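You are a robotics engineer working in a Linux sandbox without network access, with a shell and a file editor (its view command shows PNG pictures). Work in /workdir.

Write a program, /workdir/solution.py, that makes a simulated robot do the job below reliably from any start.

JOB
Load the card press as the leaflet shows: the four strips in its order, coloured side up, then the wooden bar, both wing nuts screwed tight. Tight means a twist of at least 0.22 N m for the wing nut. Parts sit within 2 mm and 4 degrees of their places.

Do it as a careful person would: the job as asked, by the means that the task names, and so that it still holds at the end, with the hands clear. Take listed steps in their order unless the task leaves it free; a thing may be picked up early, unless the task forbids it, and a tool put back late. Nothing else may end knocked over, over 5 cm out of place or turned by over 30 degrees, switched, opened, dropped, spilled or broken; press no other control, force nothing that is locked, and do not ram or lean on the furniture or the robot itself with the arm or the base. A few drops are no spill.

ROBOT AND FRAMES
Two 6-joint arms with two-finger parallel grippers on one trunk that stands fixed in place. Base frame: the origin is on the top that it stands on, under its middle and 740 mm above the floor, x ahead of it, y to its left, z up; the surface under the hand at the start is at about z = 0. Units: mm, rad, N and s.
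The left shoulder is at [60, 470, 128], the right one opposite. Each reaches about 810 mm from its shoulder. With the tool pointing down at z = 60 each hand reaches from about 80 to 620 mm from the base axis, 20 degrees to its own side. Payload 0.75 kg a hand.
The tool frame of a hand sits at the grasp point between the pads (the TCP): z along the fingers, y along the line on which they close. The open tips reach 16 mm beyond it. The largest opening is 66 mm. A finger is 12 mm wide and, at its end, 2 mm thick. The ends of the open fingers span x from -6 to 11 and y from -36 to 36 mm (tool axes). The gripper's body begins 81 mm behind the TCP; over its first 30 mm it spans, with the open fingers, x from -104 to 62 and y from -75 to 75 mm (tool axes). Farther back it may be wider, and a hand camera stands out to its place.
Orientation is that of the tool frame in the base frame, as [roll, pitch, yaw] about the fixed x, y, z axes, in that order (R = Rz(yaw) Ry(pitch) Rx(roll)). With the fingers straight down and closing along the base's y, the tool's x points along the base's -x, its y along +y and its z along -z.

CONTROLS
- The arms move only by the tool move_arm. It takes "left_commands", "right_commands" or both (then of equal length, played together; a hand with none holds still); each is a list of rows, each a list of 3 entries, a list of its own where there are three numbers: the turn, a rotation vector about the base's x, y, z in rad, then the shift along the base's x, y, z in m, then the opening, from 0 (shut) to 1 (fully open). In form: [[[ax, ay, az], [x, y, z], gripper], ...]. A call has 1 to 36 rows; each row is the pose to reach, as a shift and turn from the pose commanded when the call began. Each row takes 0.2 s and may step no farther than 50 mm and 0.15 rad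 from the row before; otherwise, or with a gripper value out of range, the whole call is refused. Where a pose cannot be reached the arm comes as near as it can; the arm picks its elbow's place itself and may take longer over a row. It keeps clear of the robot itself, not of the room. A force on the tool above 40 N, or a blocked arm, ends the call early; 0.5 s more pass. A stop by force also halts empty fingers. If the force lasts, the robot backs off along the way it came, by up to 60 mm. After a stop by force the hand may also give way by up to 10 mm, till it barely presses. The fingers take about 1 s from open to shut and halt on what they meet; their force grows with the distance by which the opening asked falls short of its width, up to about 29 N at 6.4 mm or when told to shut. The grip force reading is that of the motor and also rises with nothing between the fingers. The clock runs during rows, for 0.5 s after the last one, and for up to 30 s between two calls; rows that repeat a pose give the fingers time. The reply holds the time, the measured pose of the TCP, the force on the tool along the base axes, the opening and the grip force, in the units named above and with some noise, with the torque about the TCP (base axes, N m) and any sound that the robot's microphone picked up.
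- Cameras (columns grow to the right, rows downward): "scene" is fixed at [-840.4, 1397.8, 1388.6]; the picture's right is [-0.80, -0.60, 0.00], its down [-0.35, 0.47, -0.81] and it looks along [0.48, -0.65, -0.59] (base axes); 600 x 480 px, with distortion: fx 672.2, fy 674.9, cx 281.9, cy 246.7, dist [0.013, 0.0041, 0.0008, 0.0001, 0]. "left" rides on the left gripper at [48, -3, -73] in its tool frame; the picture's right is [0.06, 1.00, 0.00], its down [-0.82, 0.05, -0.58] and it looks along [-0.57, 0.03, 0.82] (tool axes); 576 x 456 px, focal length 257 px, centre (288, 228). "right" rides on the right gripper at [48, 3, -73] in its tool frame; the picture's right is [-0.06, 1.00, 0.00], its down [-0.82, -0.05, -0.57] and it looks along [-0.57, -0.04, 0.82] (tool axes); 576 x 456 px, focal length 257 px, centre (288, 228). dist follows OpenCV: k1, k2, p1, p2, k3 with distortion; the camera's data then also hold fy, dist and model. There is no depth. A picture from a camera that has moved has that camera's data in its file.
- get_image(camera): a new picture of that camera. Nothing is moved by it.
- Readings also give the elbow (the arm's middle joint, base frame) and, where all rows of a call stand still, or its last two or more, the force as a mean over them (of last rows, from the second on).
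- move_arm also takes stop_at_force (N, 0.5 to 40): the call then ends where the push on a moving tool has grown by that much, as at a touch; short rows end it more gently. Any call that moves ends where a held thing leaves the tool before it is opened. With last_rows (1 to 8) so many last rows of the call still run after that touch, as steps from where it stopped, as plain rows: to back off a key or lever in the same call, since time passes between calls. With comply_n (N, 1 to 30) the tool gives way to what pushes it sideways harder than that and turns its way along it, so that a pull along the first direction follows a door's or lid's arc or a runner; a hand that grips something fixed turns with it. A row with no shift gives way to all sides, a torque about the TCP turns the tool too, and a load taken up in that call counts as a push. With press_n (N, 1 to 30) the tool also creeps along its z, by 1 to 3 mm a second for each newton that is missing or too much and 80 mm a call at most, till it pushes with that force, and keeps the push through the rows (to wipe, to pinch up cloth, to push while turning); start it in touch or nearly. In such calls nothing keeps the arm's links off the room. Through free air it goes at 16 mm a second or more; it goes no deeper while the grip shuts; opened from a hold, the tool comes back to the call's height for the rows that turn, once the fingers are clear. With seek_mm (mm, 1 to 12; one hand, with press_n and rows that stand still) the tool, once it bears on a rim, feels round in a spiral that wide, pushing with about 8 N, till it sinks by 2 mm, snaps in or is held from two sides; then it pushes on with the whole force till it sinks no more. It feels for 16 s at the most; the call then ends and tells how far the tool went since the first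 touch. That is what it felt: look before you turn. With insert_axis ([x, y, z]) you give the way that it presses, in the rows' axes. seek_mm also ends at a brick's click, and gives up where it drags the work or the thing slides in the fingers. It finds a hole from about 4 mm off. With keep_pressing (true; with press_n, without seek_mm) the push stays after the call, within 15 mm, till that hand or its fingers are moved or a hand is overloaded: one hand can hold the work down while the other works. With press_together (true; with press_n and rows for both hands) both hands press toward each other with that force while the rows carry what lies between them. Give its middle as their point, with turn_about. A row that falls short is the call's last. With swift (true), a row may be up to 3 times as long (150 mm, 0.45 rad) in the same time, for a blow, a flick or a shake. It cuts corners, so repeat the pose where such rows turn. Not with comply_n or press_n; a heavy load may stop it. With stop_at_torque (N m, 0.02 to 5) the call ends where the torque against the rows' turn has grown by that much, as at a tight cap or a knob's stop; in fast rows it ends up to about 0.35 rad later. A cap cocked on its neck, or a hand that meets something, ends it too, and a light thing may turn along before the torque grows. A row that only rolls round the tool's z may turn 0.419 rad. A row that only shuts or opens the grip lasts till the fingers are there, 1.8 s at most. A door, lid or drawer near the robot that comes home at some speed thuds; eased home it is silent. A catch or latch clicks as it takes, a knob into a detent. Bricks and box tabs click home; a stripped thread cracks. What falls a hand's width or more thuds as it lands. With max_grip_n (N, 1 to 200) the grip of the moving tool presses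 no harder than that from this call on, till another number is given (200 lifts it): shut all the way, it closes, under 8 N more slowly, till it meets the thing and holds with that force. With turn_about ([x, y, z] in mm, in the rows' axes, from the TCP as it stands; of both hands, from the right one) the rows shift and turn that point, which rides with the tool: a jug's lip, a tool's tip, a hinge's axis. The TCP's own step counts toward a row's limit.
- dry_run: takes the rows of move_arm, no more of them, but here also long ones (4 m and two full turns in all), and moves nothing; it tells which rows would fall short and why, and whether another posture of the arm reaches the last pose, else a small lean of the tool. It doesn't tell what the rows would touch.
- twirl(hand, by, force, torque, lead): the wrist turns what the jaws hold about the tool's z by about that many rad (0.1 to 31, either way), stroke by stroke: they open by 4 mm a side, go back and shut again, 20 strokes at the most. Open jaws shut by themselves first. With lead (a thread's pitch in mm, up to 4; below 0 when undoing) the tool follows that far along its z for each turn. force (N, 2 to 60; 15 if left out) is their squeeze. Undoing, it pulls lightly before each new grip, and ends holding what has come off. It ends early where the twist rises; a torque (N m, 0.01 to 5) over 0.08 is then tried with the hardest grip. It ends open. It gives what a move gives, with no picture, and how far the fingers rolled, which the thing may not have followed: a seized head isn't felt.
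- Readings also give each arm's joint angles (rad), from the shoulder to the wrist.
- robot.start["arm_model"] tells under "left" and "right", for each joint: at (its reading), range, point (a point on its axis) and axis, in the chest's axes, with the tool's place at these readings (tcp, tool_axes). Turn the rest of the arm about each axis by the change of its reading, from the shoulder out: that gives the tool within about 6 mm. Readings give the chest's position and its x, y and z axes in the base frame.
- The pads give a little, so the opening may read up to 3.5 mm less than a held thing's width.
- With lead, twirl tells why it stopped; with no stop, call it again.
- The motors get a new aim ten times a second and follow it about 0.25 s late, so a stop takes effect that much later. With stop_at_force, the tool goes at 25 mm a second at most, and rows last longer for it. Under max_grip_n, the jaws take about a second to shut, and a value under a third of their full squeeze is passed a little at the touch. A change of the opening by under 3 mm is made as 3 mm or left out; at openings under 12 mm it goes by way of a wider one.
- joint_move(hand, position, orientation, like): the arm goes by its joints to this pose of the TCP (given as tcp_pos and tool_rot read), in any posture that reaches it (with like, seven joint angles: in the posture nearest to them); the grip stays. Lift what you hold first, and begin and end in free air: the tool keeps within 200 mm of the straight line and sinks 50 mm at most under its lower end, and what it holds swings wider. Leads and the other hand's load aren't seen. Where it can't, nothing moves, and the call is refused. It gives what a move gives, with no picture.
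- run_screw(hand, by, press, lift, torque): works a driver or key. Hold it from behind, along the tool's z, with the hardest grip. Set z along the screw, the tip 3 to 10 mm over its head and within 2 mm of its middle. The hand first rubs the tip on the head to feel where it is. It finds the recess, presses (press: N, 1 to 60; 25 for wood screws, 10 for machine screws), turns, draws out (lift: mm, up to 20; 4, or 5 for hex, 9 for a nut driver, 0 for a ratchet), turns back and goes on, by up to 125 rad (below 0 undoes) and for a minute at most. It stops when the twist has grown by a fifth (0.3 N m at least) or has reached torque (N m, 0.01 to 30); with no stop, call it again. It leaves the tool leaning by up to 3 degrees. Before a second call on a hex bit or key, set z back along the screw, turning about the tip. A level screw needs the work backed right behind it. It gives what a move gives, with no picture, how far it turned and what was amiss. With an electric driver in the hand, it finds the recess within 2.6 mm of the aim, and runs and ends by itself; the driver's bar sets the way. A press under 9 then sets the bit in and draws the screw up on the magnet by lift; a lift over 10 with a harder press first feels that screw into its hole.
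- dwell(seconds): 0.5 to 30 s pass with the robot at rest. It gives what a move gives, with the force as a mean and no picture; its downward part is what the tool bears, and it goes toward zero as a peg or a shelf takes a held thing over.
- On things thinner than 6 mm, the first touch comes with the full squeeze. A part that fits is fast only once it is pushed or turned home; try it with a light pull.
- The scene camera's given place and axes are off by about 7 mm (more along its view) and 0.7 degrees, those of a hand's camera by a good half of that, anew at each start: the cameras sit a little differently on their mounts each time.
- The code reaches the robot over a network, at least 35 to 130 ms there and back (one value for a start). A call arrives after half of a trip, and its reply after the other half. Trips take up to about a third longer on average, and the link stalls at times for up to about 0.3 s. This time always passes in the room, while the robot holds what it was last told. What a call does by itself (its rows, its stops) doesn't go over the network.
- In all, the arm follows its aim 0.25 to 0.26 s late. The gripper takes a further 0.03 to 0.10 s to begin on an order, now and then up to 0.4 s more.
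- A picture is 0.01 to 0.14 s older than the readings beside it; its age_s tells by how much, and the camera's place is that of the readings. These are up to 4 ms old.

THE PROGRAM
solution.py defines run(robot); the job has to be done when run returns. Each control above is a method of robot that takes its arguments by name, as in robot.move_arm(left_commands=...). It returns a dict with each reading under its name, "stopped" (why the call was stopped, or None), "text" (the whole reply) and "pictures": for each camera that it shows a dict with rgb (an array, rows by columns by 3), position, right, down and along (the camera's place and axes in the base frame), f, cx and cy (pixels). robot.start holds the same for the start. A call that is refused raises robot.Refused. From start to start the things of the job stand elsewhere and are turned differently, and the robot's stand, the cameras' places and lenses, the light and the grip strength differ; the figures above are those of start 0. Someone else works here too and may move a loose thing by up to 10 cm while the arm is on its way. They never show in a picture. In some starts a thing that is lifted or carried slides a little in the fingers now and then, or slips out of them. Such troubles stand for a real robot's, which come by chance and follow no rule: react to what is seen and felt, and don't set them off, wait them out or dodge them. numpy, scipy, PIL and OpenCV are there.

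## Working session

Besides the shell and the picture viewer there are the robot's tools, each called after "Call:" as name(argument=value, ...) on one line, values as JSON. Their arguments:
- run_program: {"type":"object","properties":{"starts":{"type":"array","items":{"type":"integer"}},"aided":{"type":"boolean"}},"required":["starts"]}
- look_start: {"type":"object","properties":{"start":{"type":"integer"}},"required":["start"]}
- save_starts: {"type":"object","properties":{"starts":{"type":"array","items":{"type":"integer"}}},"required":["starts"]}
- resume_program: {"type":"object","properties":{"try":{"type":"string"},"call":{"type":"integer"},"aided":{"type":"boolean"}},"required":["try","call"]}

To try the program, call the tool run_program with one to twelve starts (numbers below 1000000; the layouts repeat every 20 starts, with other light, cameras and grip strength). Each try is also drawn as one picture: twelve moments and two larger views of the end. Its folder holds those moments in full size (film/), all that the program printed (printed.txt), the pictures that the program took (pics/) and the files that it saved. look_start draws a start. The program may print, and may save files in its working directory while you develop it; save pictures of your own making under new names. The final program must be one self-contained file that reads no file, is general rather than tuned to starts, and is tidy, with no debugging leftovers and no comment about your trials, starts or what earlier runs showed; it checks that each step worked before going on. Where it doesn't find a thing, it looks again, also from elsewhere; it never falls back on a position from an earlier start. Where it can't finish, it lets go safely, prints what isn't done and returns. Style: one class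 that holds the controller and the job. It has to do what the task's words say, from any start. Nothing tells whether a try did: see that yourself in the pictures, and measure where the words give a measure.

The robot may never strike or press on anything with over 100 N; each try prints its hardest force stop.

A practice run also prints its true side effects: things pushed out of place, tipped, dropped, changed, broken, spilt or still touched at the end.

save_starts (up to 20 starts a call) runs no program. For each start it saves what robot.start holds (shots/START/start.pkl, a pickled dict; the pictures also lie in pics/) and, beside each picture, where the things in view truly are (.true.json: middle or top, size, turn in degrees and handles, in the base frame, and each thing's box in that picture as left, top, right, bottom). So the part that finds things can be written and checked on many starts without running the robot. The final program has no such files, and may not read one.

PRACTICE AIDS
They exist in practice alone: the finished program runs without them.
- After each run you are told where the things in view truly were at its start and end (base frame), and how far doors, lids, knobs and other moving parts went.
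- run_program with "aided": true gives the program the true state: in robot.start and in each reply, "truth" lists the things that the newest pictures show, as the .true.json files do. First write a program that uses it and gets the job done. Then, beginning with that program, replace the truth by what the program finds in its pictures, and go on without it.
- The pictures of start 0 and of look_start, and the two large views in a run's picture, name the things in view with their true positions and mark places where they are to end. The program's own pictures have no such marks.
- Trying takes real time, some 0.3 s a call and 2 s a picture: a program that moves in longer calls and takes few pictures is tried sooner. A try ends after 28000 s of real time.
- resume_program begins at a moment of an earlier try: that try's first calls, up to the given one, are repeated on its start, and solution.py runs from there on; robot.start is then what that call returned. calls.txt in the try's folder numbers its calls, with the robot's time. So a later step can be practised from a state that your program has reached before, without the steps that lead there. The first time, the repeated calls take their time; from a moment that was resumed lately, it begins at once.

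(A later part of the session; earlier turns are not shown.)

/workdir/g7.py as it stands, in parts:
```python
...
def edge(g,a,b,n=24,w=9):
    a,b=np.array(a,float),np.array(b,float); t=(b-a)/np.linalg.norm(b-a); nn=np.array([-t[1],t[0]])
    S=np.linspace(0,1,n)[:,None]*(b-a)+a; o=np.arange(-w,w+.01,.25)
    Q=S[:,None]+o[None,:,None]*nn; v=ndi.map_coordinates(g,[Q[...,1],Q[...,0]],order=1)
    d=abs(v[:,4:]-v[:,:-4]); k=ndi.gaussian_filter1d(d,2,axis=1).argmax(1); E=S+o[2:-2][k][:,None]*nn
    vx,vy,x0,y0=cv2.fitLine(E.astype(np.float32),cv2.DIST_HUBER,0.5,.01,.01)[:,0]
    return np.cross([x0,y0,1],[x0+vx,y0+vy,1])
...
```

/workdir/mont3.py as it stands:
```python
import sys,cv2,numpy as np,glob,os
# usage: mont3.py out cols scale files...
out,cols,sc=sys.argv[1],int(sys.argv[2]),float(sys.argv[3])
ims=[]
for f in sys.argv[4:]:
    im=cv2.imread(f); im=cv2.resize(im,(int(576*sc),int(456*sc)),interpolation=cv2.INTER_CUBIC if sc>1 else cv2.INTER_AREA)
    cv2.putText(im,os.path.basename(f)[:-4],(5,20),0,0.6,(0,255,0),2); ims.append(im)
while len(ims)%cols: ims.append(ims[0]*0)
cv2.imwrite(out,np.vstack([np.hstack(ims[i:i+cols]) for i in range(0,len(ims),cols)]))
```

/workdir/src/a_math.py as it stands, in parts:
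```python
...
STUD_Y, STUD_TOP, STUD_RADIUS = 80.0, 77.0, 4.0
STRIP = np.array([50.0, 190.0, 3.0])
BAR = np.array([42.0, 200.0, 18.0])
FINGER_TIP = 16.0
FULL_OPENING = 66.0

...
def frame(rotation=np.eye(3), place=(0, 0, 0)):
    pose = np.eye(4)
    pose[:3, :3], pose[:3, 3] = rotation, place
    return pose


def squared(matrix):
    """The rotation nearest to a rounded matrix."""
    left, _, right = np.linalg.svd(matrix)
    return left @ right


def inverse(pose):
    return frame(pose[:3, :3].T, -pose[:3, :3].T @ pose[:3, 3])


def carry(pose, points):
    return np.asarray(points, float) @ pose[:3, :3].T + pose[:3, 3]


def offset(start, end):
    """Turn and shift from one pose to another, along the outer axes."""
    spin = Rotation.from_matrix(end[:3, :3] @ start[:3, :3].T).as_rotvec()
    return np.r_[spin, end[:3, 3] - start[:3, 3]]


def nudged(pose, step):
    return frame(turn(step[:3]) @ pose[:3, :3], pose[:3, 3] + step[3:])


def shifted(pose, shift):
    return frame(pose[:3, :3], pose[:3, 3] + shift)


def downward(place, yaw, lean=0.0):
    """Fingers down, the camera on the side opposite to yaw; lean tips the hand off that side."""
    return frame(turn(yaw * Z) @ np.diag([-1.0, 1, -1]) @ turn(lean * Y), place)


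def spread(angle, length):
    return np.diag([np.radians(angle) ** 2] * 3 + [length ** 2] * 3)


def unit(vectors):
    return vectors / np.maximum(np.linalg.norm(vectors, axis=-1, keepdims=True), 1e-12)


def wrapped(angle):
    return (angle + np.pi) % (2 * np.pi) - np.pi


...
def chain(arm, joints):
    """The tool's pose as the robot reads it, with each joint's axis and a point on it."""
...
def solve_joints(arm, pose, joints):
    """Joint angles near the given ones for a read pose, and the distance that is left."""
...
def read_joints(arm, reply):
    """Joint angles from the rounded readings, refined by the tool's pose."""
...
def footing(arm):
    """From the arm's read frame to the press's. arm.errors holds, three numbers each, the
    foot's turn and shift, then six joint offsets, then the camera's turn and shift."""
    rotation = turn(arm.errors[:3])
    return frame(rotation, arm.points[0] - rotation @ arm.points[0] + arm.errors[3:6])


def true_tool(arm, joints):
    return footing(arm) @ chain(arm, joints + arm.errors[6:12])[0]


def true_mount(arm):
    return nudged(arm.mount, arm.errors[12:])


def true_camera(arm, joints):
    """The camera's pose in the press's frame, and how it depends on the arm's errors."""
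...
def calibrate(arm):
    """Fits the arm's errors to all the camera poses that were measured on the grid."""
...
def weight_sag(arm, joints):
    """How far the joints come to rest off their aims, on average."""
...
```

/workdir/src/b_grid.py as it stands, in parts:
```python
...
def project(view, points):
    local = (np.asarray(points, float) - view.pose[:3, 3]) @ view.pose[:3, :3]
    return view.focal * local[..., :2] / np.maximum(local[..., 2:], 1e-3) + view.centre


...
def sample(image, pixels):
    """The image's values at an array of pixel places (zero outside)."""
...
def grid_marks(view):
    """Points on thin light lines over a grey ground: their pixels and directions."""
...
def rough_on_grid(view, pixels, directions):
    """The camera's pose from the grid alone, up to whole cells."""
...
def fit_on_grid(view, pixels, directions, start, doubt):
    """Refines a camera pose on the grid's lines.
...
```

View /workdir/v/t.png

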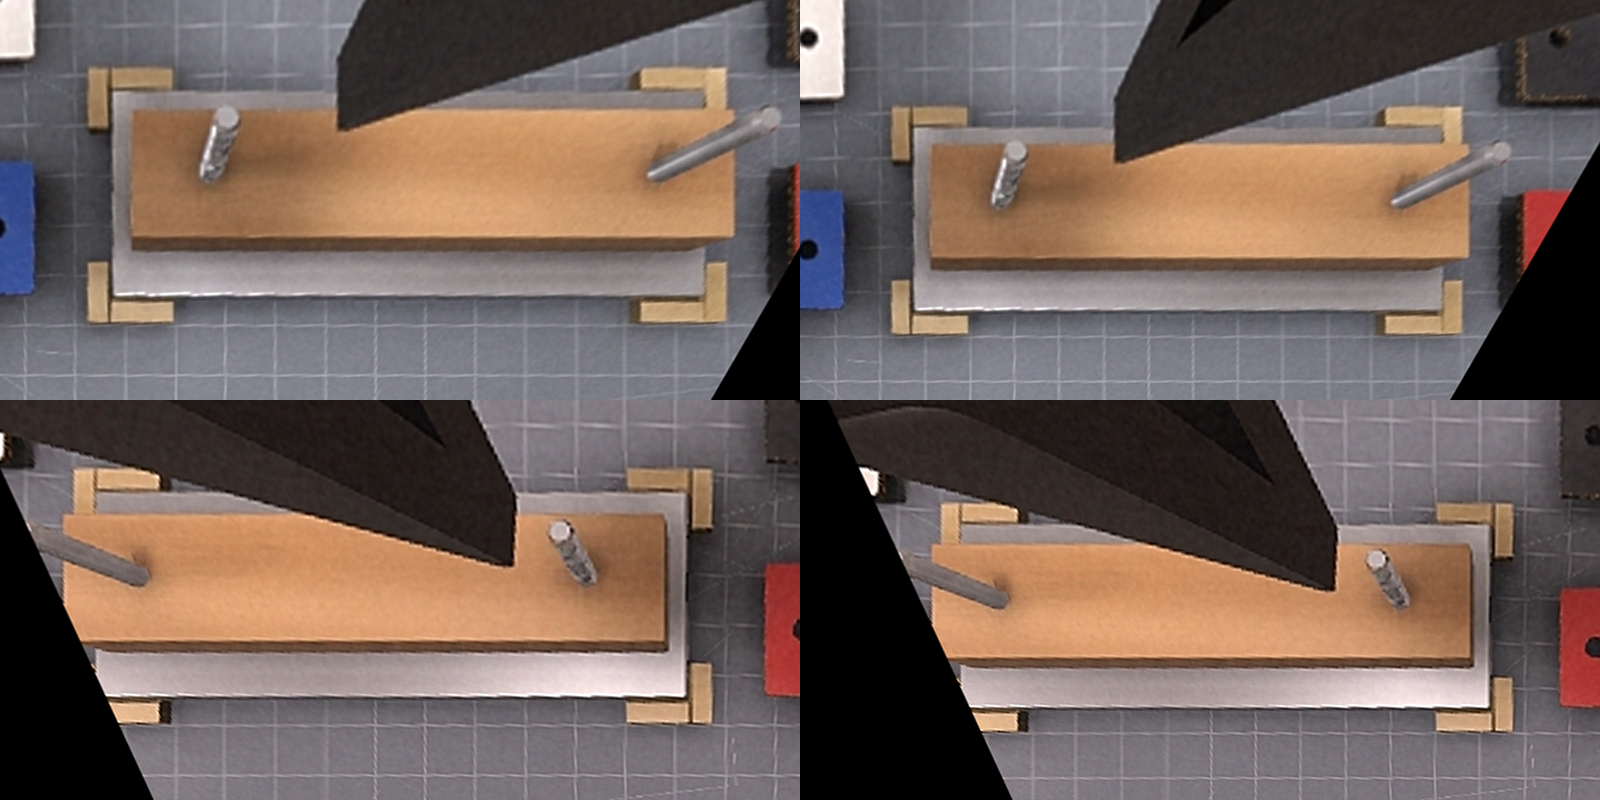

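```bash
cd /workdir; cat > src/c_press.py <<'EOF'

def warmth(rgb):
    """High on wood, low on the grey board and on steel."""
    colour = rgb.astype(np.float32) + 8
    return (colour[..., 0] - colour[..., 2]) / colour.sum(-1)


def press_cell(view):
    """Where the press's middle lies in the frame of a view that is right up to whole cells."""
    sides = [(side, end) for side in (-1, 1) for end in (-1, 1)]
    pairs = [([side * 20, end * y, BLOCK_TOP], [side * 33, end * y, 16])
             for side, end in sides for y in (10, 30, 50, 70)]
    pairs += [([side * 10, end * 103, BLOCK_TOP], [side * 10, end * 120, BLOCK_TOP]) for side, end in sides]
    pairs += [([side * 45, end * y, 18], [side * 60, end * y, 18]) for side, end in sides for y in (98, 110)]
    pairs += [([side * x, end * 120, 18], [side * x, end * 133, 18]) for side, end in sides for x in (31, 43)]
    cells = np.array([(x, y, 0) for x in range(100, 560, 20) for y in range(-300, 320, 20)])
    pixels = project(view, cells[:, None, None] + np.array(pairs))
    values = sample(cv2.GaussianBlur(warmth(view.rgb), (0, 0), 1), pixels)
    inside = ((pixels > 1) & (pixels < 2 * view.centre - 1)).all((2, 3))
    scores = (np.clip((values[..., 0] - values[..., 1]) / 0.1, -1, 1) * inside).mean(1)
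    second, best = np.argsort(scores)[-2:]
    return cells[best] if scores[best] > max(0.5, scores[second] + 0.08) else None

EOF
cat > src/m_ctrl.py <<'EOF'

class CardPressJob:
    """The controller of both arms, and the job."""

    def __init__(self, robot):
        self.robot = robot
        self.left, self.right = self.arms = [self.make_arm("left", 1), self.make_arm("right", -1)]

    def make_arm(self, name, side):
        start = self.robot.start
        model, picture = start["arm_model"][name], start["pictures"][name]
        chest = frame(squared(np.array(start["chest axes"]).T), np.round(start["chest position"]))
        arm = SimpleNamespace(
            name=name, side=side, zero=np.array(model["at"])[JOINTS],
            limits=np.array(model["range"])[JOINTS],
            axes=unit(np.array(model["axis"])[JOINTS]) @ chest[:3, :3].T,
            points=carry(chest, np.array(model["point"])[JOINTS]),
            tool=chest @ frame(squared(np.array(model["tool_axes"]).T), model["tcp"]),
            errors=np.zeros(18), guess=np.zeros(18), fixes=[], doubt=None,
            opening=start[name + "_opening"], grip=1.0, trim=np.zeros(6))
        arm.joints = read_joints(arm, start)
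        arm.mount = inverse(chain(arm, arm.joints)[0]) @ self.read_camera(picture)
        arm.aim = arm.joints - weight_sag(arm, arm.joints)
        return arm

    # ------------------------------------------------------------ moving

    def act(self, control, **arguments):
        reply = getattr(self.robot, control)(**arguments)
        for arm in self.arms:
            arm.joints, arm.opening = read_joints(arm, reply), reply[arm.name + "_opening"]
            arm.force = np.array(reply[arm.name + "_wrist_force"])
            arm.torque = np.array(reply[arm.name + "_ft_torque"])
        return reply

    def pose(self, arm):
        return true_tool(arm, arm.joints)

    def sag(self, arm, joints):
        return weight_sag(arm, joints) + arm.trim

    def posture(self, arm, pose, near=None):
        """The joint readings at which the tool truly has this pose, or None if out of reach."""
        read = inverse(footing(arm)) @ pose
        if near is None:
            reach = read[:3, 3] - 200 * read[:3, 2] - arm.points[0]
            bearing, yaw = np.arctan2(reach[1], reach[0]), np.arctan2(-read[0, 1], read[1, 1])
            near = np.array([-arm.side * bearing, 0.2, 1.5, 0, 1.4, arm.side * wrapped(yaw - bearing)])
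        joints, miss = solve_joints(arm, read, near + arm.errors[6:12])
        joints = joints - arm.errors[6:12]
        free = (joints > arm.limits[:, 0] + 0.06) & (joints < arm.limits[:, 1] - 0.06)
        return joints if miss < 0.5 and free.all() and joints[2] > 0.5 and joints[4] > 0.25 else None

    def play(self, arm, aims, grips=None, **options):
        """Sends a list of joint aims as rows. Returns why it was stopped, or None."""
        grips = [arm.grip] * len(aims) if grips is None else grips
        for first in range(0, len(aims), 36):
            start, part = chain(arm, arm.aim)[0], slice(first, first + 36)
            steps = [offset(start, chain(arm, aim)[0]) for aim in aims[part]]
            rows = [[step[:3].tolist(), (step[3:] / 1000).tolist(), float(grip)]
                    for step, grip in zip(steps, grips[part])]
            stopped = self.act("move_arm", **{arm.name + "_commands": rows}, **options)["stopped"]
            arm.aim, arm.grip = aims[part][-1], grips[part][-1]
            if stopped or "press_n" in options:
                arm.aim = arm.joints - self.sag(arm, arm.joints)
            if stopped:
                return stopped
        return None

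    def between(self, arm, start, end, stride):
        """Joint aims from one to another, no farther apart than a row may step."""
        count = 1
        while True:
            aims = [start + (end - start) * k / count for k in range(count + 1)]
            tools = [chain(arm, aim)[0] for aim in aims]
            steps = np.array([offset(a, b) for a, b in zip(tools, tools[1:])])
            excess = max(np.linalg.norm(steps[:, :3], axis=1).max() / 0.14,
                         np.linalg.norm(steps[:, 3:], axis=1).max() / stride)
            if excess <= 1:
                return aims[1:]
            count = int(np.ceil(count * excess))

    def reach(self, arm, pose, near=None):
        joints = self.posture(arm, pose, near)
        if joints is None:
            raise Trouble(f"the {arm.name} hand cannot reach {pose[:3, 3].round()}")
        return joints - self.sag(arm, joints)

    def go(self, arm, pose, stride=40.0):
        """Goes by the joints to a pose, through free air, and eases in."""
        aims = self.between(arm, arm.aim, self.reach(arm, pose), stride)
        before = aims[-2] if len(aims) > 1 else arm.aim
        return self.play(arm, aims[:-1] + [0.25 * before + 0.75 * aims[-1], aims[-1], aims[-1]])

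    def line(self, arm, pose, stride):
        """Joint aims that take the tool straight to a pose."""
        start = true_tool(arm, arm.aim + self.sag(arm, arm.aim))
        way = offset(start, pose)
        count = int(max(np.linalg.norm(way[3:]) / stride, np.linalg.norm(way[:3]) / 0.12)) + 1
        return [self.reach(arm, nudged(start, way * k / count), arm.aim) for k in range(1, count + 1)]

    def glide(self, arm, pose, stride=15.0, **options):
        aims = self.line(arm, pose, stride)
        return self.play(arm, aims + aims[-1:], **options)

    def shaken(self, aims, strength=1.0, fade=8):
        """The aims with a dither that breaks the joints' friction and dies away at the end."""
        aims = list(aims) + [aims[-1]] * fade
        sizes = np.minimum(1, np.arange(len(aims))[::-1] / max(fade, 1)) * strength
        return [aim + DITHER * size * (-1) ** k for k, (aim, size) in enumerate(zip(aims, sizes))]

    def settle(self, arm, pose, within=1.0, tries=4):
        """Brings the tool close to a nearby pose in free air. Returns the miss."""
        for _ in range(tries):
            self.play(arm, self.shaken(self.line(arm, pose, 10.0), fade=10))
            arm.trim = arm.trim + 0.7 * (arm.joints - arm.aim - self.sag(arm, arm.joints))
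            miss = offset(self.pose(arm), pose)
            if np.linalg.norm(miss[3:]) < within:
                break
        return miss

    def set_grip(self, arm, opening, force=None):
        options = {} if force is None else {"max_grip_n": force}
        grip = float(np.clip(opening / FULL_OPENING, 0, 1))
        self.play(arm, [arm.aim] * 3, [grip] * 3, **options)

    # ------------------------------------------------------------ looking

    @staticmethod
    def read_camera(picture):
        axes = np.array([picture["right"], picture["down"], picture["along"]]).T
        return frame(squared(axes), picture["position"])

    def snap(self, arm):
        """A picture from the hand, posed as the arm's calibration has it."""
        picture = self.robot.get_image(camera=arm.name)["pictures"][arm.name]
        joints = solve_joints(arm, self.read_camera(picture) @ inverse(arm.mount), arm.joints)[0]
        return SimpleNamespace(
            rgb=np.ascontiguousarray(picture["rgb"], np.uint8), focal=picture["f"], joints=joints,
            centre=np.array([picture["cx"], picture["cy"]]) - 0.5, pose=true_camera(arm, joints)[0],
            opening=arm.opening)

    def look(self, arm):
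        """A picture from the hand; the grid in it improves the arm's calibration."""
        view = self.snap(arm)
        pixels, directions = grid_marks(view)
        slope = true_camera(arm, view.joints)[1]
        doubt = slope @ arm.doubt @ slope.T + spread(0.1, 0.3)
        if len(pixels) > 200:
            start = view.pose
            if np.trace(doubt[:3, :3]) > np.radians(0.7) ** 2:
                start, doubt = rough_on_grid(view, pixels, directions), spread(0.7, 1.5)
            self.take_fix(arm, view, pixels, directions, start, doubt)
        view.pose = true_camera(arm, view.joints)[0]
        view.mount = true_mount(arm)
        view.tool = view.pose @ inverse(view.mount)
        return view

    def take_fix(self, arm, view, pixels, directions, start, doubt):
        pose = fit_on_grid(view, pixels, directions, start, doubt)[0]
        pose, told, agrees = fit_on_grid(view, pixels, directions, pose, spread(0.5, 1.5))
        if agrees:
            weight = np.linalg.inv(np.linalg.inv(told + 1e-6 * np.eye(6)) + spread(0.03, 0.12))
            arm.fixes.append((view.joints, pose, weight))
            calibrate(arm)
        return agrees

    def find_press(self, arm):
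        """Ties the arm's frame to the press, looking from one place after another."""
        for x, y, z in ((290, 110, 220), (220, 60, 250), (350, 40, 240), (300, 200, 260), (260, -30, 250)):
            self.go(arm, downward([x, arm.side * y, z], 0))
            view = self.snap(arm)
            pixels, directions = grid_marks(view)
            if len(pixels) < 200:
                continue
            view.pose = rough_on_grid(view, pixels, directions)
            cell = press_cell(view)
            if cell is None:
                continue
            arm.errors[3:6] = arm.guess[3:6] = -cell
            if self.take_fix(arm, view, pixels, directions, shifted(view.pose, -cell), spread(0.7, 1.5)):
                return
            arm.errors[:] = arm.guess[:] = 0
        raise Trouble("the press was not found")

    def park(self, arm):
        self.go(arm, footing(arm) @ downward(arm.points[0] * [1, 1, 0] + [220, 0, 230], 0))

    def survey(self, arm):
        """Looks at the board from varied postures, which calibrates the arm."""
        self.find_press(arm)
        views = []
        for x, y, z, yaw, lean in SURVEY:
            pose = downward([x, arm.side * y, z], arm.side * yaw, lean)
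            if self.posture(arm, pose) is not None:
                self.go(arm, pose)
                views.append(self.look(arm))
        if len(arm.fixes) < 5:
            raise Trouble(f"the {arm.name} arm could not be calibrated")
        return views
EOF
cat > src/l_const.py <<'EOF'

DITHER = np.array([9, 20, -16, 5, 6, 10]) / 1000
SURVEY = [(-60, 130, 170, -0.4, 0.2), (-40, 120, 150, -1.0, 0.0), (-10, 110, 140, -1.57, 0.0),
          (-20, 220, 140, -1.57, -0.3), (-30, 260, 150, -2.1, 0.3), (-60, 250, 150, -0.8, 0.5),
          (-50, 250, 170, 0.4, 0.4), (-70, 200, 150, 1.4, 0.2)]


class Trouble(Exception):
    """A step did not work."""

EOF
cat > build.sh <<'EOF'
#!/bin/sh
cd /workdir; cat src/[a-z]_*.py > job.py
EOF
chmod +x build.sh; ./build.sh
cat > dev.py <<'EOF'
"""development wrapper: logging, saved state for resuming"""
import sys,pickle,copy,time,os,glob
import numpy as np,cv2
import job
from job import *
np.set_printoptions(suppress=True,linewidth=200,precision=2)
class Rec:
    def __init__(s,robot,n=0): s._r=robot; s.n=n; s.start=robot.start; s.Refused=robot.Refused; s.last=robot.start; s.truth=robot.start.get('truth'); s.log=[]
    def __getattr__(s,name):
        f=getattr(s._r,name)
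        def g(**kw):
            r=f(**kw); s.n+=1; s.last=r
            if name=='get_image': s.truth=r.get('truth')
            s.log.append((s.n,name,kw,{k:v for k,v in r.items() if k!='pictures'}))
            return r
        return g
class Dev(CardPressJob):
    def __init__(s,robot,resume=None):
        s.f=open('dev.txt','w',buffering=1); s.views=[]
        if resume:
            d=pickle.load(open(resume,'rb')); s.robot=Rec(robot,d.pop('n')); s.__dict__.update(d)
        else:
            super().__init__(Rec(robot))
    def say(s,*a):
        print('[%d]'%s.robot.n,*[np.round(x,2) if isinstance(x,(np.ndarray,float)) else x for x in a],file=s.f)
    def mark(s,name=''):
        d={k:v for k,v in s.__dict__.items() if k not in('robot','f','views')}; d['n']=s.robot.n
        pickle.dump(d,open('state_%d.pkl'%s.robot.n,'wb')); s.say('mark',name)
    def look(s,arm):
        n=len(arm.fixes); v=super().look(arm); v.n=s.robot.n; v.arm=arm.name; v.truth=s.robot.truth; s.views.append(v)
        if len(arm.fixes)==n: s.say('no fix')
        return v
    def dump(s):
        pickle.dump(s.views,open('views.pkl','wb')); pickle.dump(s.robot.log,open('log.pkl','wb'))
    def show(s,arm,T,tag=''):
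        m=offset(T,s.pose(arm)); s.say(tag,'miss',m[3:].round(1),np.degrees(m[:3]).round(1),'F',arm.force,'open',arm.opening,s.robot.last.get(arm.name+'_gripper_force'),s.robot.last.get('stopped') or '')
EOF
cat > solution.py <<'EOF'
import sys; sys.path.insert(0,'/workdir')
from dev import *
def run(robot):
    j=Dev(robot)
    try:
        for a in j.arms: j.park(a)
        for a in j.arms:
            j.survey(a); j.say(a.name,len(a.fixes),a.errors[3:6],np.degrees(a.errors[6:12]),np.sqrt(np.diag(a.doubt))[15:])
            if a is j.left: j.park(a)
        j.mark()
        a=j.right
        T=downward([-15,-280,21+11],np.pi/2,-0.15)
        j.go(a,shifted(T,70*Z)); j.look(a)
        j.show(a,T,'hover')
        j.glide(a,shifted(T,25*Z)); j.settle(a,shifted(T,20*Z)); j.show(a,shifted(T,20*Z),'settled'); j.look(a)
        j.settle(a,T); j.show(a,T,'down'); j.look(a)
        j.mark()
        j.set_grip(a,0,8); j.show(a,T,'grip'); j.say(j.robot.last['text']); j.look(a)
        j.glide(a,shifted(T,70*Z)); j.show(a,T,'lift'); j.look(a); j.say(j.robot.truth)
        j.mark()
        G=inverse(T)@frame(np.eye(3),[-15,-240,19.5])
        T2=frame(np.eye(3),[0,0,90])@inverse(G)
        j.go(a,shifted(T2,10*Z)); j.settle(a,T2); j.show(a,T2,'above'); j.look(a); j.say(j.robot.truth)
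        j.mark()
    finally: j.dump()
EOF
```

```text
(no output)
```

Call:
run_program(starts=[12], aided=true)

```text
start 12: the program ran to its end; ended at 104 s after 61 calls; force stops 0; side effects: press red is still touched; picture: runs/007_start12/film.png
truly, at the start (base frame, mm): card strip middle [324.0, -245.0, 20.0], turned -90.0 degrees; card strip middle [414.0, 235.0, 20.0], turned -90.0 degrees; card strip middle [324.0, 235.0, 20.0], turned -90.0 degrees; card strip middle [414.0, -245.0, 20.0], turned -90.0 degrees; press bar middle [158.0, 207.0, 16.0], turned 29.0 degrees; wing nut middle [196.0, -138.0, 16.0], turned -71.0 degrees; wing nut middle [249.0, -331.0, 16.0], turned 150.0 degrees; card press middle [339.0, -5.0, 43.0], turned -90.0 degrees; press board middle [319.0, -5.0, 9.0], turned -90.0 degrees; leaflet middle [589.0, -17.0, 133.0], turned -91.0 degrees
truly, at the end (base frame, mm): card strip middle [340.0, -4.0, 89.0], turned -90.0 degrees; card strip middle [414.0, 235.0, 20.0], turned -90.0 degrees; card strip middle [324.0, 235.0, 20.0], turned -90.0 degrees; card strip middle [414.0, -245.0, 20.0], turned -90.0 degrees; press bar middle [158.0, 207.0, 16.0], turned 29.0 degrees; wing nut middle [196.0, -135.0, 16.0], turned -71.0 degrees; wing nut middle [251.0, -332.0, 16.0], turned 150.0 degrees; card press middle [339.0, -5.0, 43.0], turned -90.0 degrees; press board middle [319.0, -5.0, 9.0], turned -90.0 degrees; leaflet middle [589.0, -17.0, 133.0], turned -91.0 degrees
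```

```bash
cd /workdir; cut -c1-400 runs/007_start12/dev.txt | grep -v -e '^right_' -e '^left_' -e ^chest; ls runs/007_start12/pics | grep png | tail -8; python mont3.py v/m.png 3 1 $(ls runs/007_start12/pics/*right.png | tail -6)
```

```text
[20] left 9 [-345.47    4.87    0.67] [ 0.13 -0.18  0.22 -0.55 -2.21  0.19] [0.09 0.39 0.24]
[39] right 9 [-330.12    4.08    0.27] [-0.08 -0.36 -0.03  0.96  2.66  1.47] [0.09 0.36 0.24]
[39] mark 
[41] hover miss [-1.1  0.6 74.9] [ 0.3 -0.8 -0.4] F [-0.7  0.3  1.8] open 66.1 None 
[45] settled miss [-0.3 -0.3  0.3] [ 0.  -0.1 -0. ] F [0.1 1.7 0.2] open 66.1 0.1 
[50] down miss [-1.1 -0.2 -0.7] [-0.1  0.3  0.2] F [-1.1 -0.3 -0.3] open 66.1 0.1 
[51] mark 
[52] grip miss [-0.1  0.2 -0.3] [-0.  -0.1  0.4] F [-0.2 -0.4  0.6] open 49.7 5.1 
[52] time_s: 88.0
right joints allow a turn about the tool's z of: [4.189, -1.745]
[54] lift miss [-0.5  0.7 65.5] [-0.2  0.6  0.5] F [ 0.3 -0.6 -1.9] open 49.7 4.7 
[55] [{'name': 'card strip', 'centre': [323.0, -245.0, 86.0], 'size': [190.0, 50.0, 3.0], 'yaw': -90.0, 'tilt': 1, 'foot_top_z': [84.0, 87.0]}, {'name': 'card strip', 'centre': [414.0, 235.0, 20.0], 'size': [190.0, 50.0, 3.0], 'yaw': -90.0, 'tilt': 0, 'foot_top_z': [18.0, 21.0]}, {'name': 'card strip', 'centre': [324.0, 235.0, 20.0], 'size': [190.0, 50.0, 3.0], 'yaw': -90.0, 'tilt': 0, 'foot_top_z
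[55] mark 
[60] above miss [ 0.3  2.1 -1.5] [ 0.3 -0.2  0. ] F [ 1.6  3.  -0.3] open 49.7 4.9 
[61] [{'name': 'card strip', 'centre': [340.0, -4.0, 89.0], 'size': [190.0, 50.0, 3.0], 'yaw': -90.0, 'tilt': 0, 'foot_top_z': [87.0, 91.0]}, {'name': 'card strip', 'centre': [414.0, 235.0, 20.0], 'size': [190.0, 50.0, 3.0], 'yaw': -90.0, 'tilt': 0, 'foot_top_z': [18.0, 21.0]}, {'name': 'card strip', 'centre': [324.0, 235.0, 20.0], 'size': [190.0, 50.0, 3.0], 'yaw': -90.0, 'tilt': 0, 'foot_top_z':
[61] mark 
045_right.png
048_right.png
051_right.png
057_right.png
064_right.png
067_right.png
069_right.png
077_right.png
```

View /workdir/v/m.png

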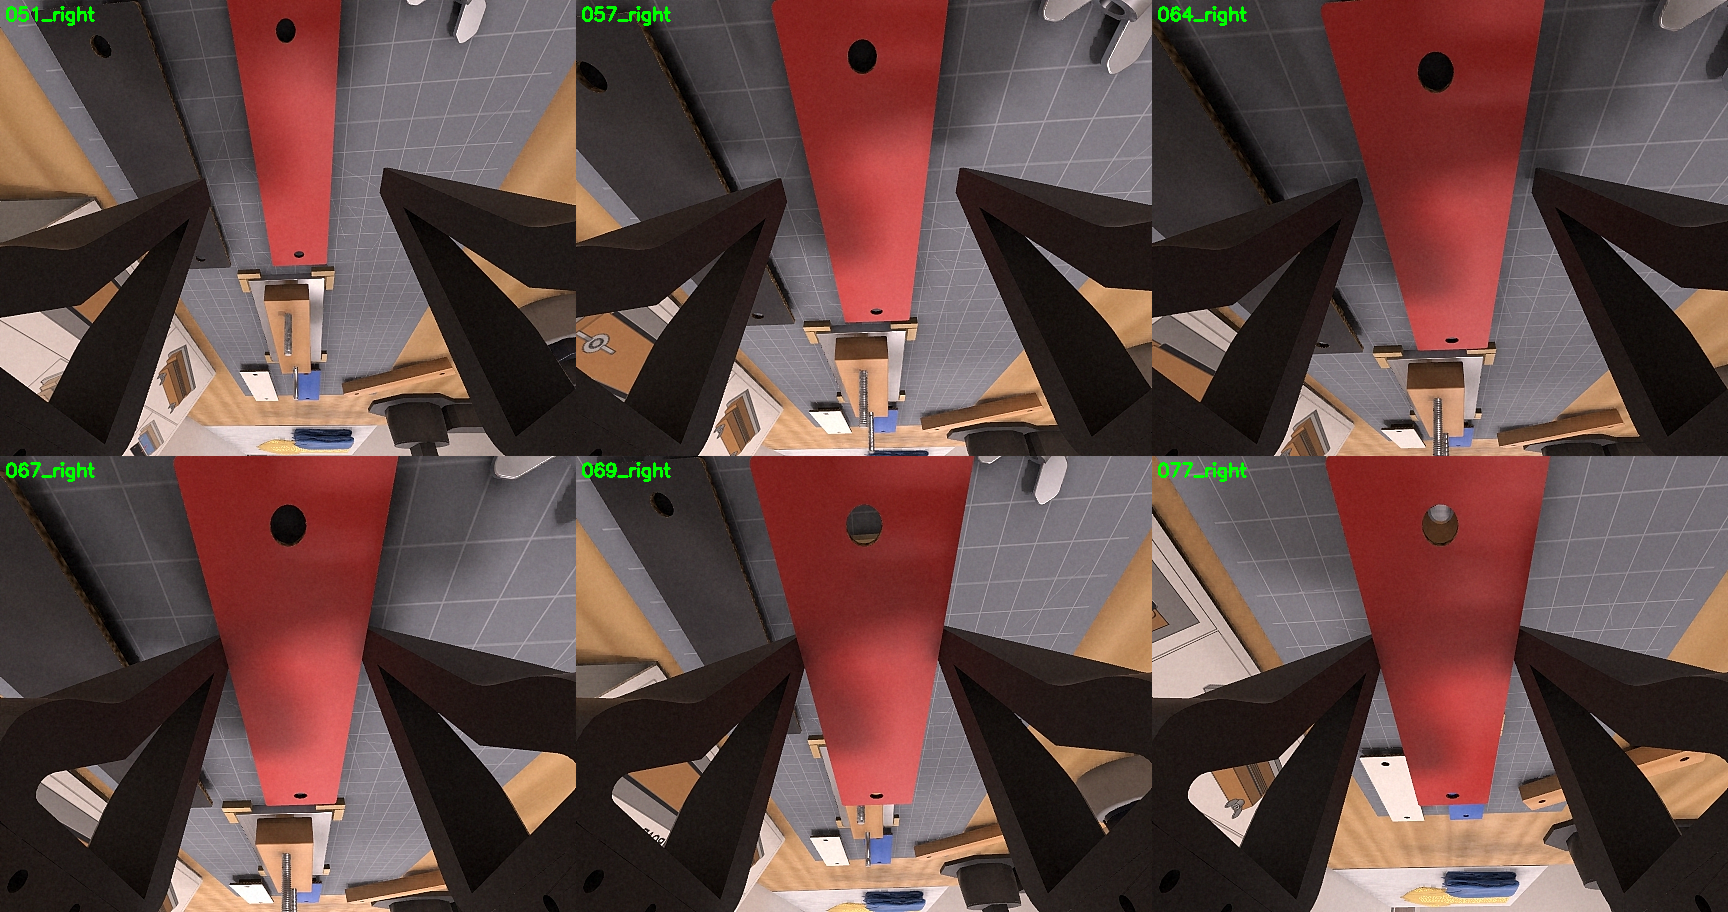

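```bash
cd /workdir; sed -n 38,62p runs/007_start12/calls.txt | cut -c1-150; grep -o "{'name': 'wing nut[^}]*}" runs/007_start12/dev.txt
cat > src/d_edges.py <<'EOF'

def finger_mask(view):
    """Non-zero where the hand's own fingers are in the picture."""
    mask = np.zeros(view.rgb.shape[:2], np.uint8)
    for side in (-1, 1):
        corners = (FINGER + [0, view.opening / 2, 0]) * [1, side, 1]
        pixels = np.round(project(view, carry(view.tool, corners))).astype(np.int32)
        cv2.fillConvexPoly(mask, cv2.convexHull(pixels), 1)
    return cv2.dilate(mask, np.ones((7, 7), np.uint8))


def slab_outline(size, holes=True):
    """Points on the rim of a slab's top face and of its holes, with their ways out of the face."""
    width, length, thickness = size / 2
    points, outward = [], []
    for side in (-1, 1):
        for y in np.linspace(3 - length, length - 3, 60):
            points.append([side * width, y, thickness])
            outward.append(side * X)
        for x in np.linspace(3 - width, width - 3, 20):
            points.append([x, side * length, thickness])
            outward.append(side * Y)
        for angle in np.linspace(0, 2 * np.pi, 24 * holes, endpoint=False):
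            way = np.array([np.cos(angle), np.sin(angle), 0])
            points.append(side * STUD_Y * Y + thickness * Z + HOLE_RADIUS * way)
            outward.append(-way)
    return np.array(points), np.array(outward)


def edge_misses(view, pose, outline, reach):
    """How far, in pixels, the picture's edges lie outside an outline; the slope of that
    with the outline's pose; and which points were in sight and which found an edge."""
    points, outward = carry(pose, outline[0]), outline[1] @ pose[:3, :3].T
    pixels = project(view, points)
    tangents = unit(project(view, points + 0.1 * np.cross(pose[:3, 2], outward)) - pixels)
    normals = tangents[:, ::-1] * [1, -1]
    normals *= np.sign(((project(view, points + 0.1 * outward) - pixels) * normals).sum(1))[:, None]
    steps = np.arange(-reach - 2.5, reach + 2.6, 0.5)
    track = pixels[:, None] + steps[:, None] * normals[:, None]
    in_sight = (((track > 1) & (track < 2 * view.centre - 1)).all((1, 2))
                & ~sample(view.fingers, track).any(1))
    colours = np.mean([sample(view.tones, track + aside * tangents[:, None]) for aside in (-1, 0, 1)], 0)
    change = np.linalg.norm(colours[:, 4:] - colours[:, :-4], axis=2)
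    foreign = np.linalg.norm(colours[:, :-6] - colours[:, :3].mean(1, keepdims=True), axis=2)
    below, peak, above = change[:, :-2], change[:, 1:-1], change[:, 2:]
    places = steps[3:-3] + 0.25 * (above - below) / np.maximum(2 * peak - above - below, 1e-6)
    scores = ((peak >= below) & (peak > above) & (peak > 0.07)) * np.minimum(peak, 0.3) * np.exp(
        -0.5 * (steps[3:-3] / reach) ** 2 - np.maximum(foreign - 0.35 * peak, 0) / 0.15)
    best = scores.argmax(1)
    each = np.arange(len(best))
    pull = np.stack([((project(view, points + 0.1 * axis) - pixels) * normals).sum(1) / 0.1
                     for axis in np.eye(3)], 1)
    slope = np.c_[np.cross(points - pose[:3, 3], pull), pull]
    found = in_sight & (scores[each, best] > 0.01)
    return np.where(found, places[each, best], 0), slope, in_sight, found


def fit_outline(views, outline, start, doubt, reaches=(9, 9, 6, 4, 3, 2, 2)):
    """The pose at which an outline meets the pictures' edges, and the share of it that does."""
    pose, prior = start, np.linalg.inv(doubt)
    for reach in reaches:
        miss, slope, in_sight, found = map(np.concatenate, zip(
            *[edge_misses(view, pose, outline, reach) for view in views]))
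        step = np.zeros(6)
        for width in (reach / 2, reach / 3, reach / 4):
            weights = found / (1 + ((miss - slope @ step) / width) ** 2) ** 2 / (1 + width ** 2)
            step = np.linalg.solve(slope.T @ (slope * weights[:, None]) + prior,
                                   slope.T @ (weights * miss) - prior @ offset(start, pose))
        pose = nudged(pose, step)
    return pose, (found & (np.abs(miss - slope @ step) < 1)).sum() / max(in_sight.sum(), 100)

EOF
python - <<'EOF'
import re
s=open('/workdir/src/a_math.py').read()
s=s.replace("FINGER_TIP = 16.0\n","""HOLE_RADIUS = 4.5
BLOCK = np.array([46.0, 214.0, 20.0])
FINGER_TIP = 16.0
FINGER = np.array([[6, 0, 16], [-6, 0, 16], [6, 2, 16], [-22, 0, -58], [22, 36, -50], [-22, 60, -58]], float)
""")
open('/workdir/src/a_math.py','w').write(s)
s=open('/workdir/src/m_ctrl.py').read()
s=s.replace("""        view.tool = view.pose @ inverse(view.mount)
""","""        view.tool = view.pose @ inverse(view.mount)
        view.fingers = finger_mask(view)
        view.tones = np.log(cv2.GaussianBlur(view.rgb.astype(np.float32), (0, 0), 0.6) + 40)
""")
open('/workdir/src/m_ctrl.py','w').write(s)
EOF
./build.sh
cat > viz.py <<'EOF'
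from job import *
import pickle,sys
np.set_printoptions(suppress=True,linewidth=200,precision=2)
def prep(v):
    v.fingers=finger_mask(v); v.tones=np.log(cv2.GaussianBlur(v.rgb.astype(np.float32),(0,0),0.6)+40); return v
def draw(v,pts=(),sc=2,mask=True,crop=None,label=''):
    im=cv2.resize(v.rgb[...,::-1],None,fx=sc,fy=sc,interpolation=cv2.INTER_CUBIC)
    if mask:
        c,_=cv2.findContours(cv2.resize(v.fingers,None,fx=sc,fy=sc,interpolation=0),cv2.RETR_LIST,cv2.CHAIN_APPROX_SIMPLE); cv2.drawContours(im,c,-1,(255,128,0),1)
    for k,P in enumerate(pts):
        for u in (project(v,P).reshape(-1,2)+.5)*sc-.5:
            if abs(u).max()<5000: cv2.circle(im,tuple(int(round(x*16)) for x in u),16,[(0,255,0),(0,255,255),(255,0,255),(255,255,0)][k%4],-1,cv2.LINE_AA,4)
    if crop is not None:
        x,y,w,h=[int(c*sc) for c in crop]; im=cv2.copyMakeBorder(im,2000,2000,2000,2000,0)[2000+np.clip(y,-2000,1900):,2000+np.clip(x,-2000,1900):][:h,:w].copy()
    cv2.putText(im,label or str(getattr(v,'n','')),(4,16),0,0.55,(0,255,0),2)
    return im
def sheet(name,ims,cols):
    ims=list(ims)
    while len(ims)%cols: ims.append(ims[0]*0)
    cv2.imwrite(name,np.vstack([np.hstack(ims[i:i+cols]) for i in range(0,len(ims),cols)]))
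def fmt(T): return str(T[:3,3].round(2))+str(np.degrees(offset(np.eye(4),T)[:3]).round(2))
EOF
python - <<'EOF'
from viz import *
import job
V=[prep(v) for v in pickle.load(open('runs/007_start12/views.pkl','rb'))]
ims=[]
for v in V[-6:]:
    s=[t for t in v.truth if t['name']=='card strip' and abs(t['centre'][0]-330)<20 and t['centre'][1]<100][0]
    T0=frame(place=np.array(s['centre'])-[339,-5,0])
    T,sh=fit_outline([v],slab_outline(STRIP),T0,spread(3,3)); print(v.n,fmt(T),round(sh,2),fmt(inverse(v.tool@frame(np.diag([1,-1,-1.])))@T))
    ims.append(draw(v,[carry(T,slab_outline(STRIP)[0])],1.5))
sheet('v/m.png',ims[2:],2)
for v in V[:3]+V[8:11]:
    T,sh=fit_outline([v],slab_outline(BLOCK,False),frame(place=[0,0,26]),spread(1,2)); print(v.n,fmt(T),round(sh,2))
EOF
```

```text
38 57.5 s move_arm
39 57.6 s get_image
40 63.1 s move_arm
41 63.2 s get_image
42 65.0 s move_arm
43 68.0 s move_arm
44 70.8 s move_arm
45 73.6 s move_arm
46 73.7 s get_image
47 76.9 s move_arm
48 79.7 s move_arm
49 82.5 s move_arm
50 85.3 s move_arm
51 85.5 s get_image
52 88.0 s move_arm
53 88.1 s get_image
54 90.1 s move_arm
55 90.2 s get_image
56 92.8 s move_arm
57 95.6 s move_arm
58 98.4 s move_arm
59 101.2 s move_arm
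60 104.0 s move_arm
61 104.2 s get_image
{'name': 'wing nut', 'centre': [196.0, -135.0, 16.0], 'size': [41.0, 16.0, 20.0], 'yaw': -71.0, 'tilt': 90, 'foot_top_z': [2.0, 29.0]}
{'name': 'wing nut', 'centre': [251.0, -332.0, 16.0], 'size': [41.0, 16.0, 20.0], 'yaw': 150.0, 'tilt': 90, 'foot_top_z': [2.0, 29.0]}
{'name': 'wing nut', 'centre': [196.0, -135.0, 16.0], 'size': [41.0, 16.0, 20.0], 'yaw': -71.0, 'tilt': 90, 'foot_top_z': [2.0, 29.0]}
{'name': 'wing nut', 'centre': [251.0, -332.0, 16.0], 'size': [41.0, 16.0, 20.0], 'yaw': 150.0, 'tilt': 90, 'foot_top_z': [2.0, 29.0]}
41 [ -14.95 -240.17   20.07][-0.11 -0.18 -0.03] 1.0 [-25.77  -0.41 -91.64][-7.57 -6.58 90.12]
46 [ -14.78 -240.03   20.  ][-0.06  0.13 -0.  ] 0.98 [-35.15   0.14 -38.24][-6.99 -6.71 89.78]
51 [ -14.84 -240.18   19.74][-0.05 -0.07  0.  ] 0.98 [-38.21   1.12 -17.58][-6.44 -7.01 89.61]
53 [ -14.64 -240.27   19.56][-0.07 -0.33 -0.12] 0.98 [-37.65   0.3  -17.63][-6.52 -6.99 89.36]
55 [ -15.58 -239.99   85.69][-0.09  0.62  0.05] 0.99 [-37.69   0.31 -17.88][-6.68 -6.64 89.36]
61 [ 1.01  1.74 88.97][ 0.31 -0.44 -0.5 ] 0.97 [-37.7    0.31 -17.94][-6.5  -6.97 89.33]
6 [ 0.    0.76 25.19][-0.29  0.27 -0.14] 0.7
8 [-0.24  0.71 25.39][-0.76  0.58 -0.29] 0.98
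10 [ 0.02  0.34 25.1 ][-0.76  0.33 -0.11] 0.97
25 [ 0.01 -0.49 24.95][0.2  0.41 0.16] 0.79
27 [-0.04 -0.13 25.36][0.61 0.77 0.18] 0.98
29 [-0.12 -0.64 26.21][0.4  0.09 0.07] 1.0
```

View /workdir/v/m.png

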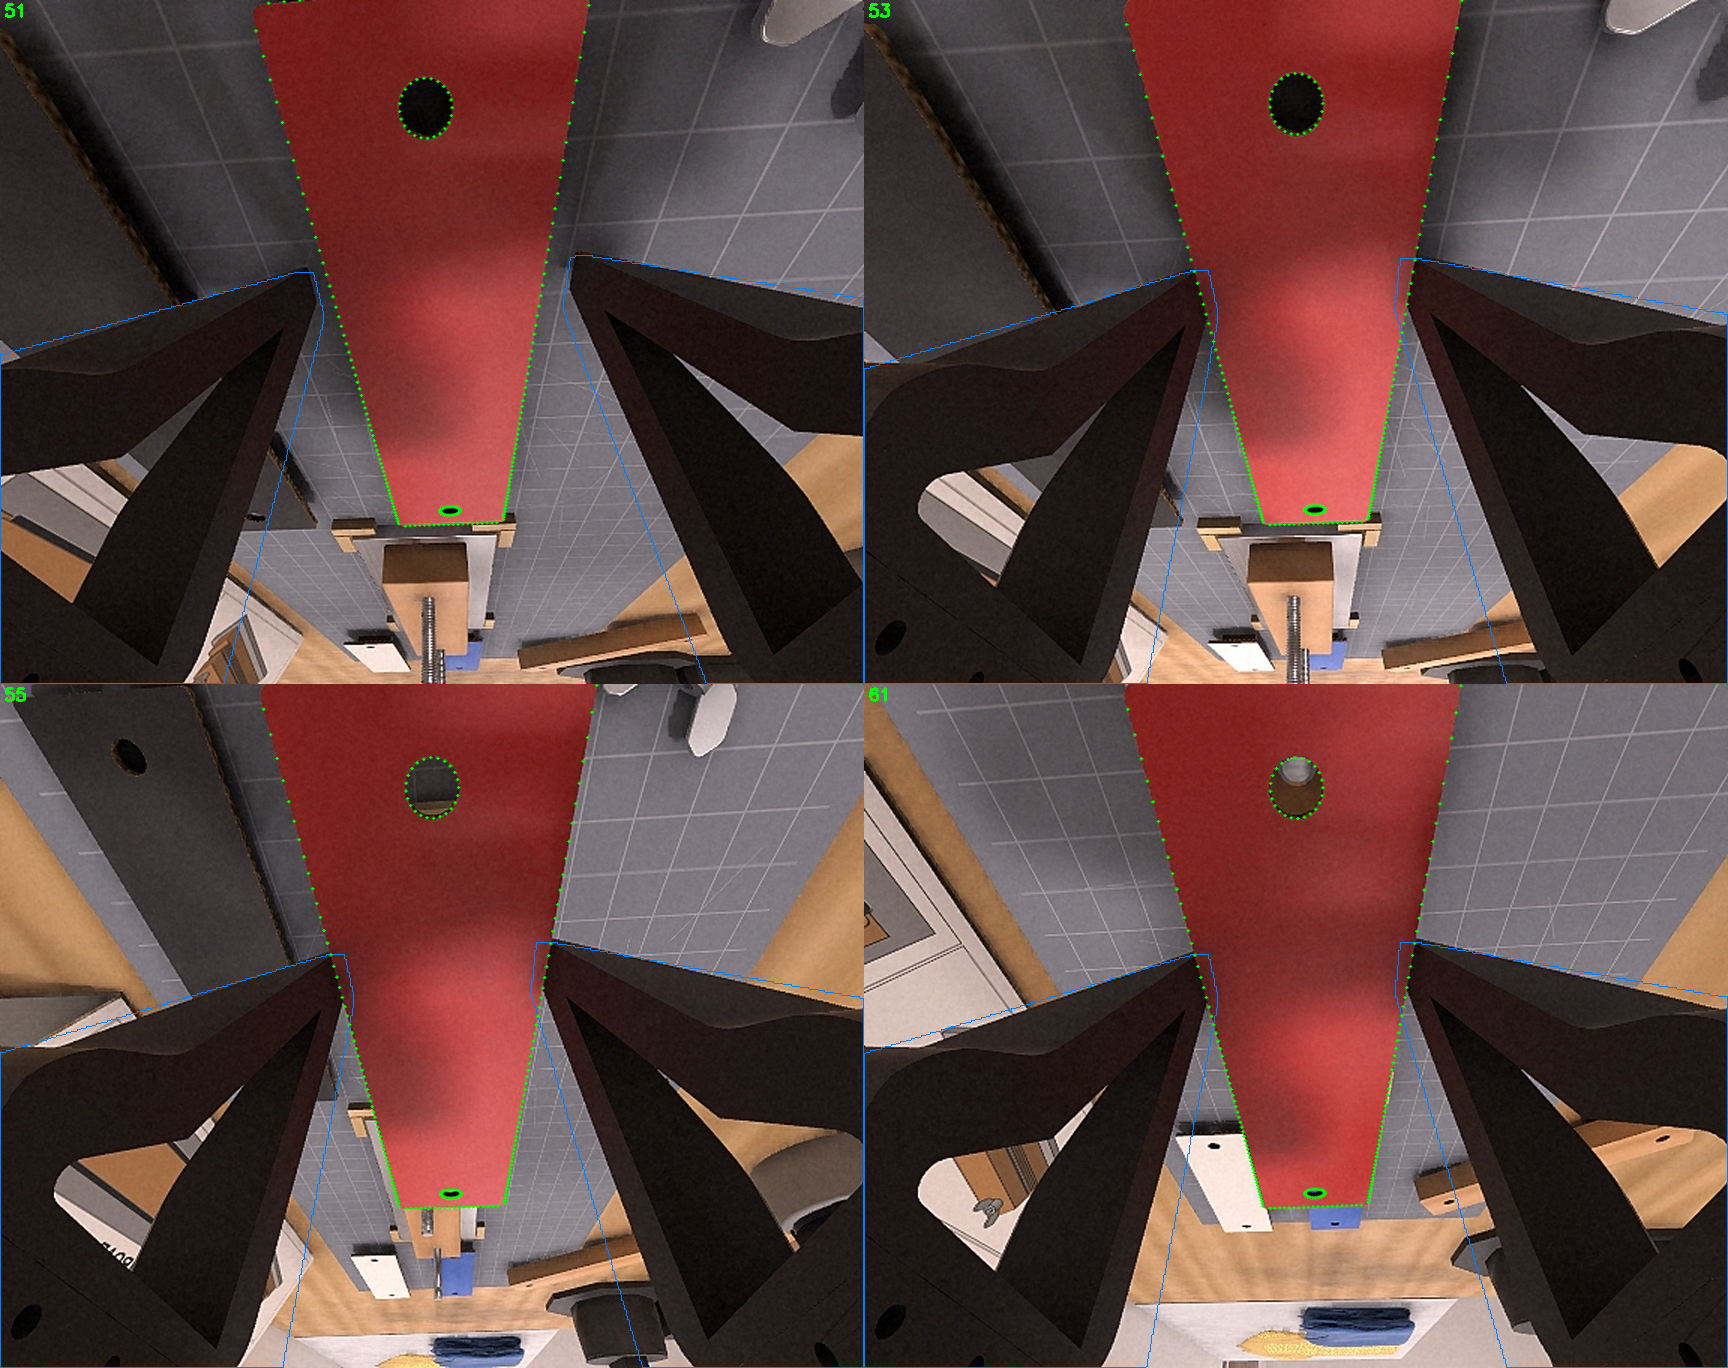

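```bash
cd /workdir; sed -i 's/\[-22, 0, -58\], \[22, 36, -50\], \[-22, 60, -58\]/[-22, 6, -58], [22, 34, -50], [-22, 60, -58]/' src/a_math.py; ./build.sh
cat > solution.py <<'EOF'
import sys; sys.path.insert(0,'/workdir')
from dev import *
from viz import fmt
def run(robot):
    j=Dev(robot,'/workdir/runs/007_start12/state_61.pkl')
    try:
        a=j.right; O=slab_outline(STRIP)
        def see(T0):
            v=j.look(a); T,sh=fit_outline([v],O,T0,spread(2,2)); G=inverse(v.tool)@T
            j.say('slab',fmt(T),'holes',carry(T,[[0,-80,-1.5],[0,80,-1.5]]).round(1).ravel(),round(sh,2),'F',a.force); return G
        G=see(frame(place=[1,1.7,89]))
        T=frame(place=[0,0,83])@inverse(G); j.settle(a,T,0.7); G=see(j.pose(a)@G)
        for z in (80,78,76,74,72,70,66):
            T=frame(place=[0,0,z])@inverse(G)
            j.play(a,j.shaken(j.line(a,T,0.5),fade=6)); j.show(a,T,'z%d'%z); G2=see(j.pose(a)@G)
        j.mark()
    finally: j.dump()
EOF
```

```text
(no output)
```

Call:
resume_program(try="007_start12", call=61, aided=true)

```text
start 12: the program ran to its end; ended at 135 s after 19 calls; force stops 0; side effects: press red is still touched; picture: runs/008_start12/film.png
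truly, at the start (base frame, mm): card strip middle [324.0, -245.0, 20.0], turned -90.0 degrees; card strip middle [414.0, 235.0, 20.0], turned -90.0 degrees; card strip middle [324.0, 235.0, 20.0], turned -90.0 degrees; card strip middle [414.0, -245.0, 20.0], turned -90.0 degrees; press bar middle [158.0, 207.0, 16.0], turned 29.0 degrees; wing nut middle [196.0, -138.0, 16.0], turned -71.0 degrees; wing nut middle [249.0, -331.0, 16.0], turned 150.0 degrees; card press middle [339.0, -5.0, 43.0], turned -90.0 degrees; press board middle [319.0, -5.0, 9.0], turned -90.0 degrees; leaflet middle [589.0, -17.0, 133.0], turned -91.0 degrees
truly, at the end (base frame, mm): card strip middle [340.0, -5.0, 69.0], turned -90.0 degrees; card strip middle [414.0, 235.0, 20.0], turned -90.0 degrees; card strip middle [324.0, 235.0, 20.0], turned -90.0 degrees; card strip middle [414.0, -245.0, 20.0], turned -90.0 degrees; press bar middle [158.0, 207.0, 16.0], turned 29.0 degrees; wing nut middle [196.0, -135.0, 16.0], turned -71.0 degrees; wing nut middle [251.0, -332.0, 16.0], turned 150.0 degrees; card press middle [339.0, -5.0, 43.0], turned -90.0 degrees; press board middle [319.0, -5.0, 9.0], turned -90.0 degrees; leaflet middle [589.0, -17.0, 133.0], turned -91.0 degrees
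```

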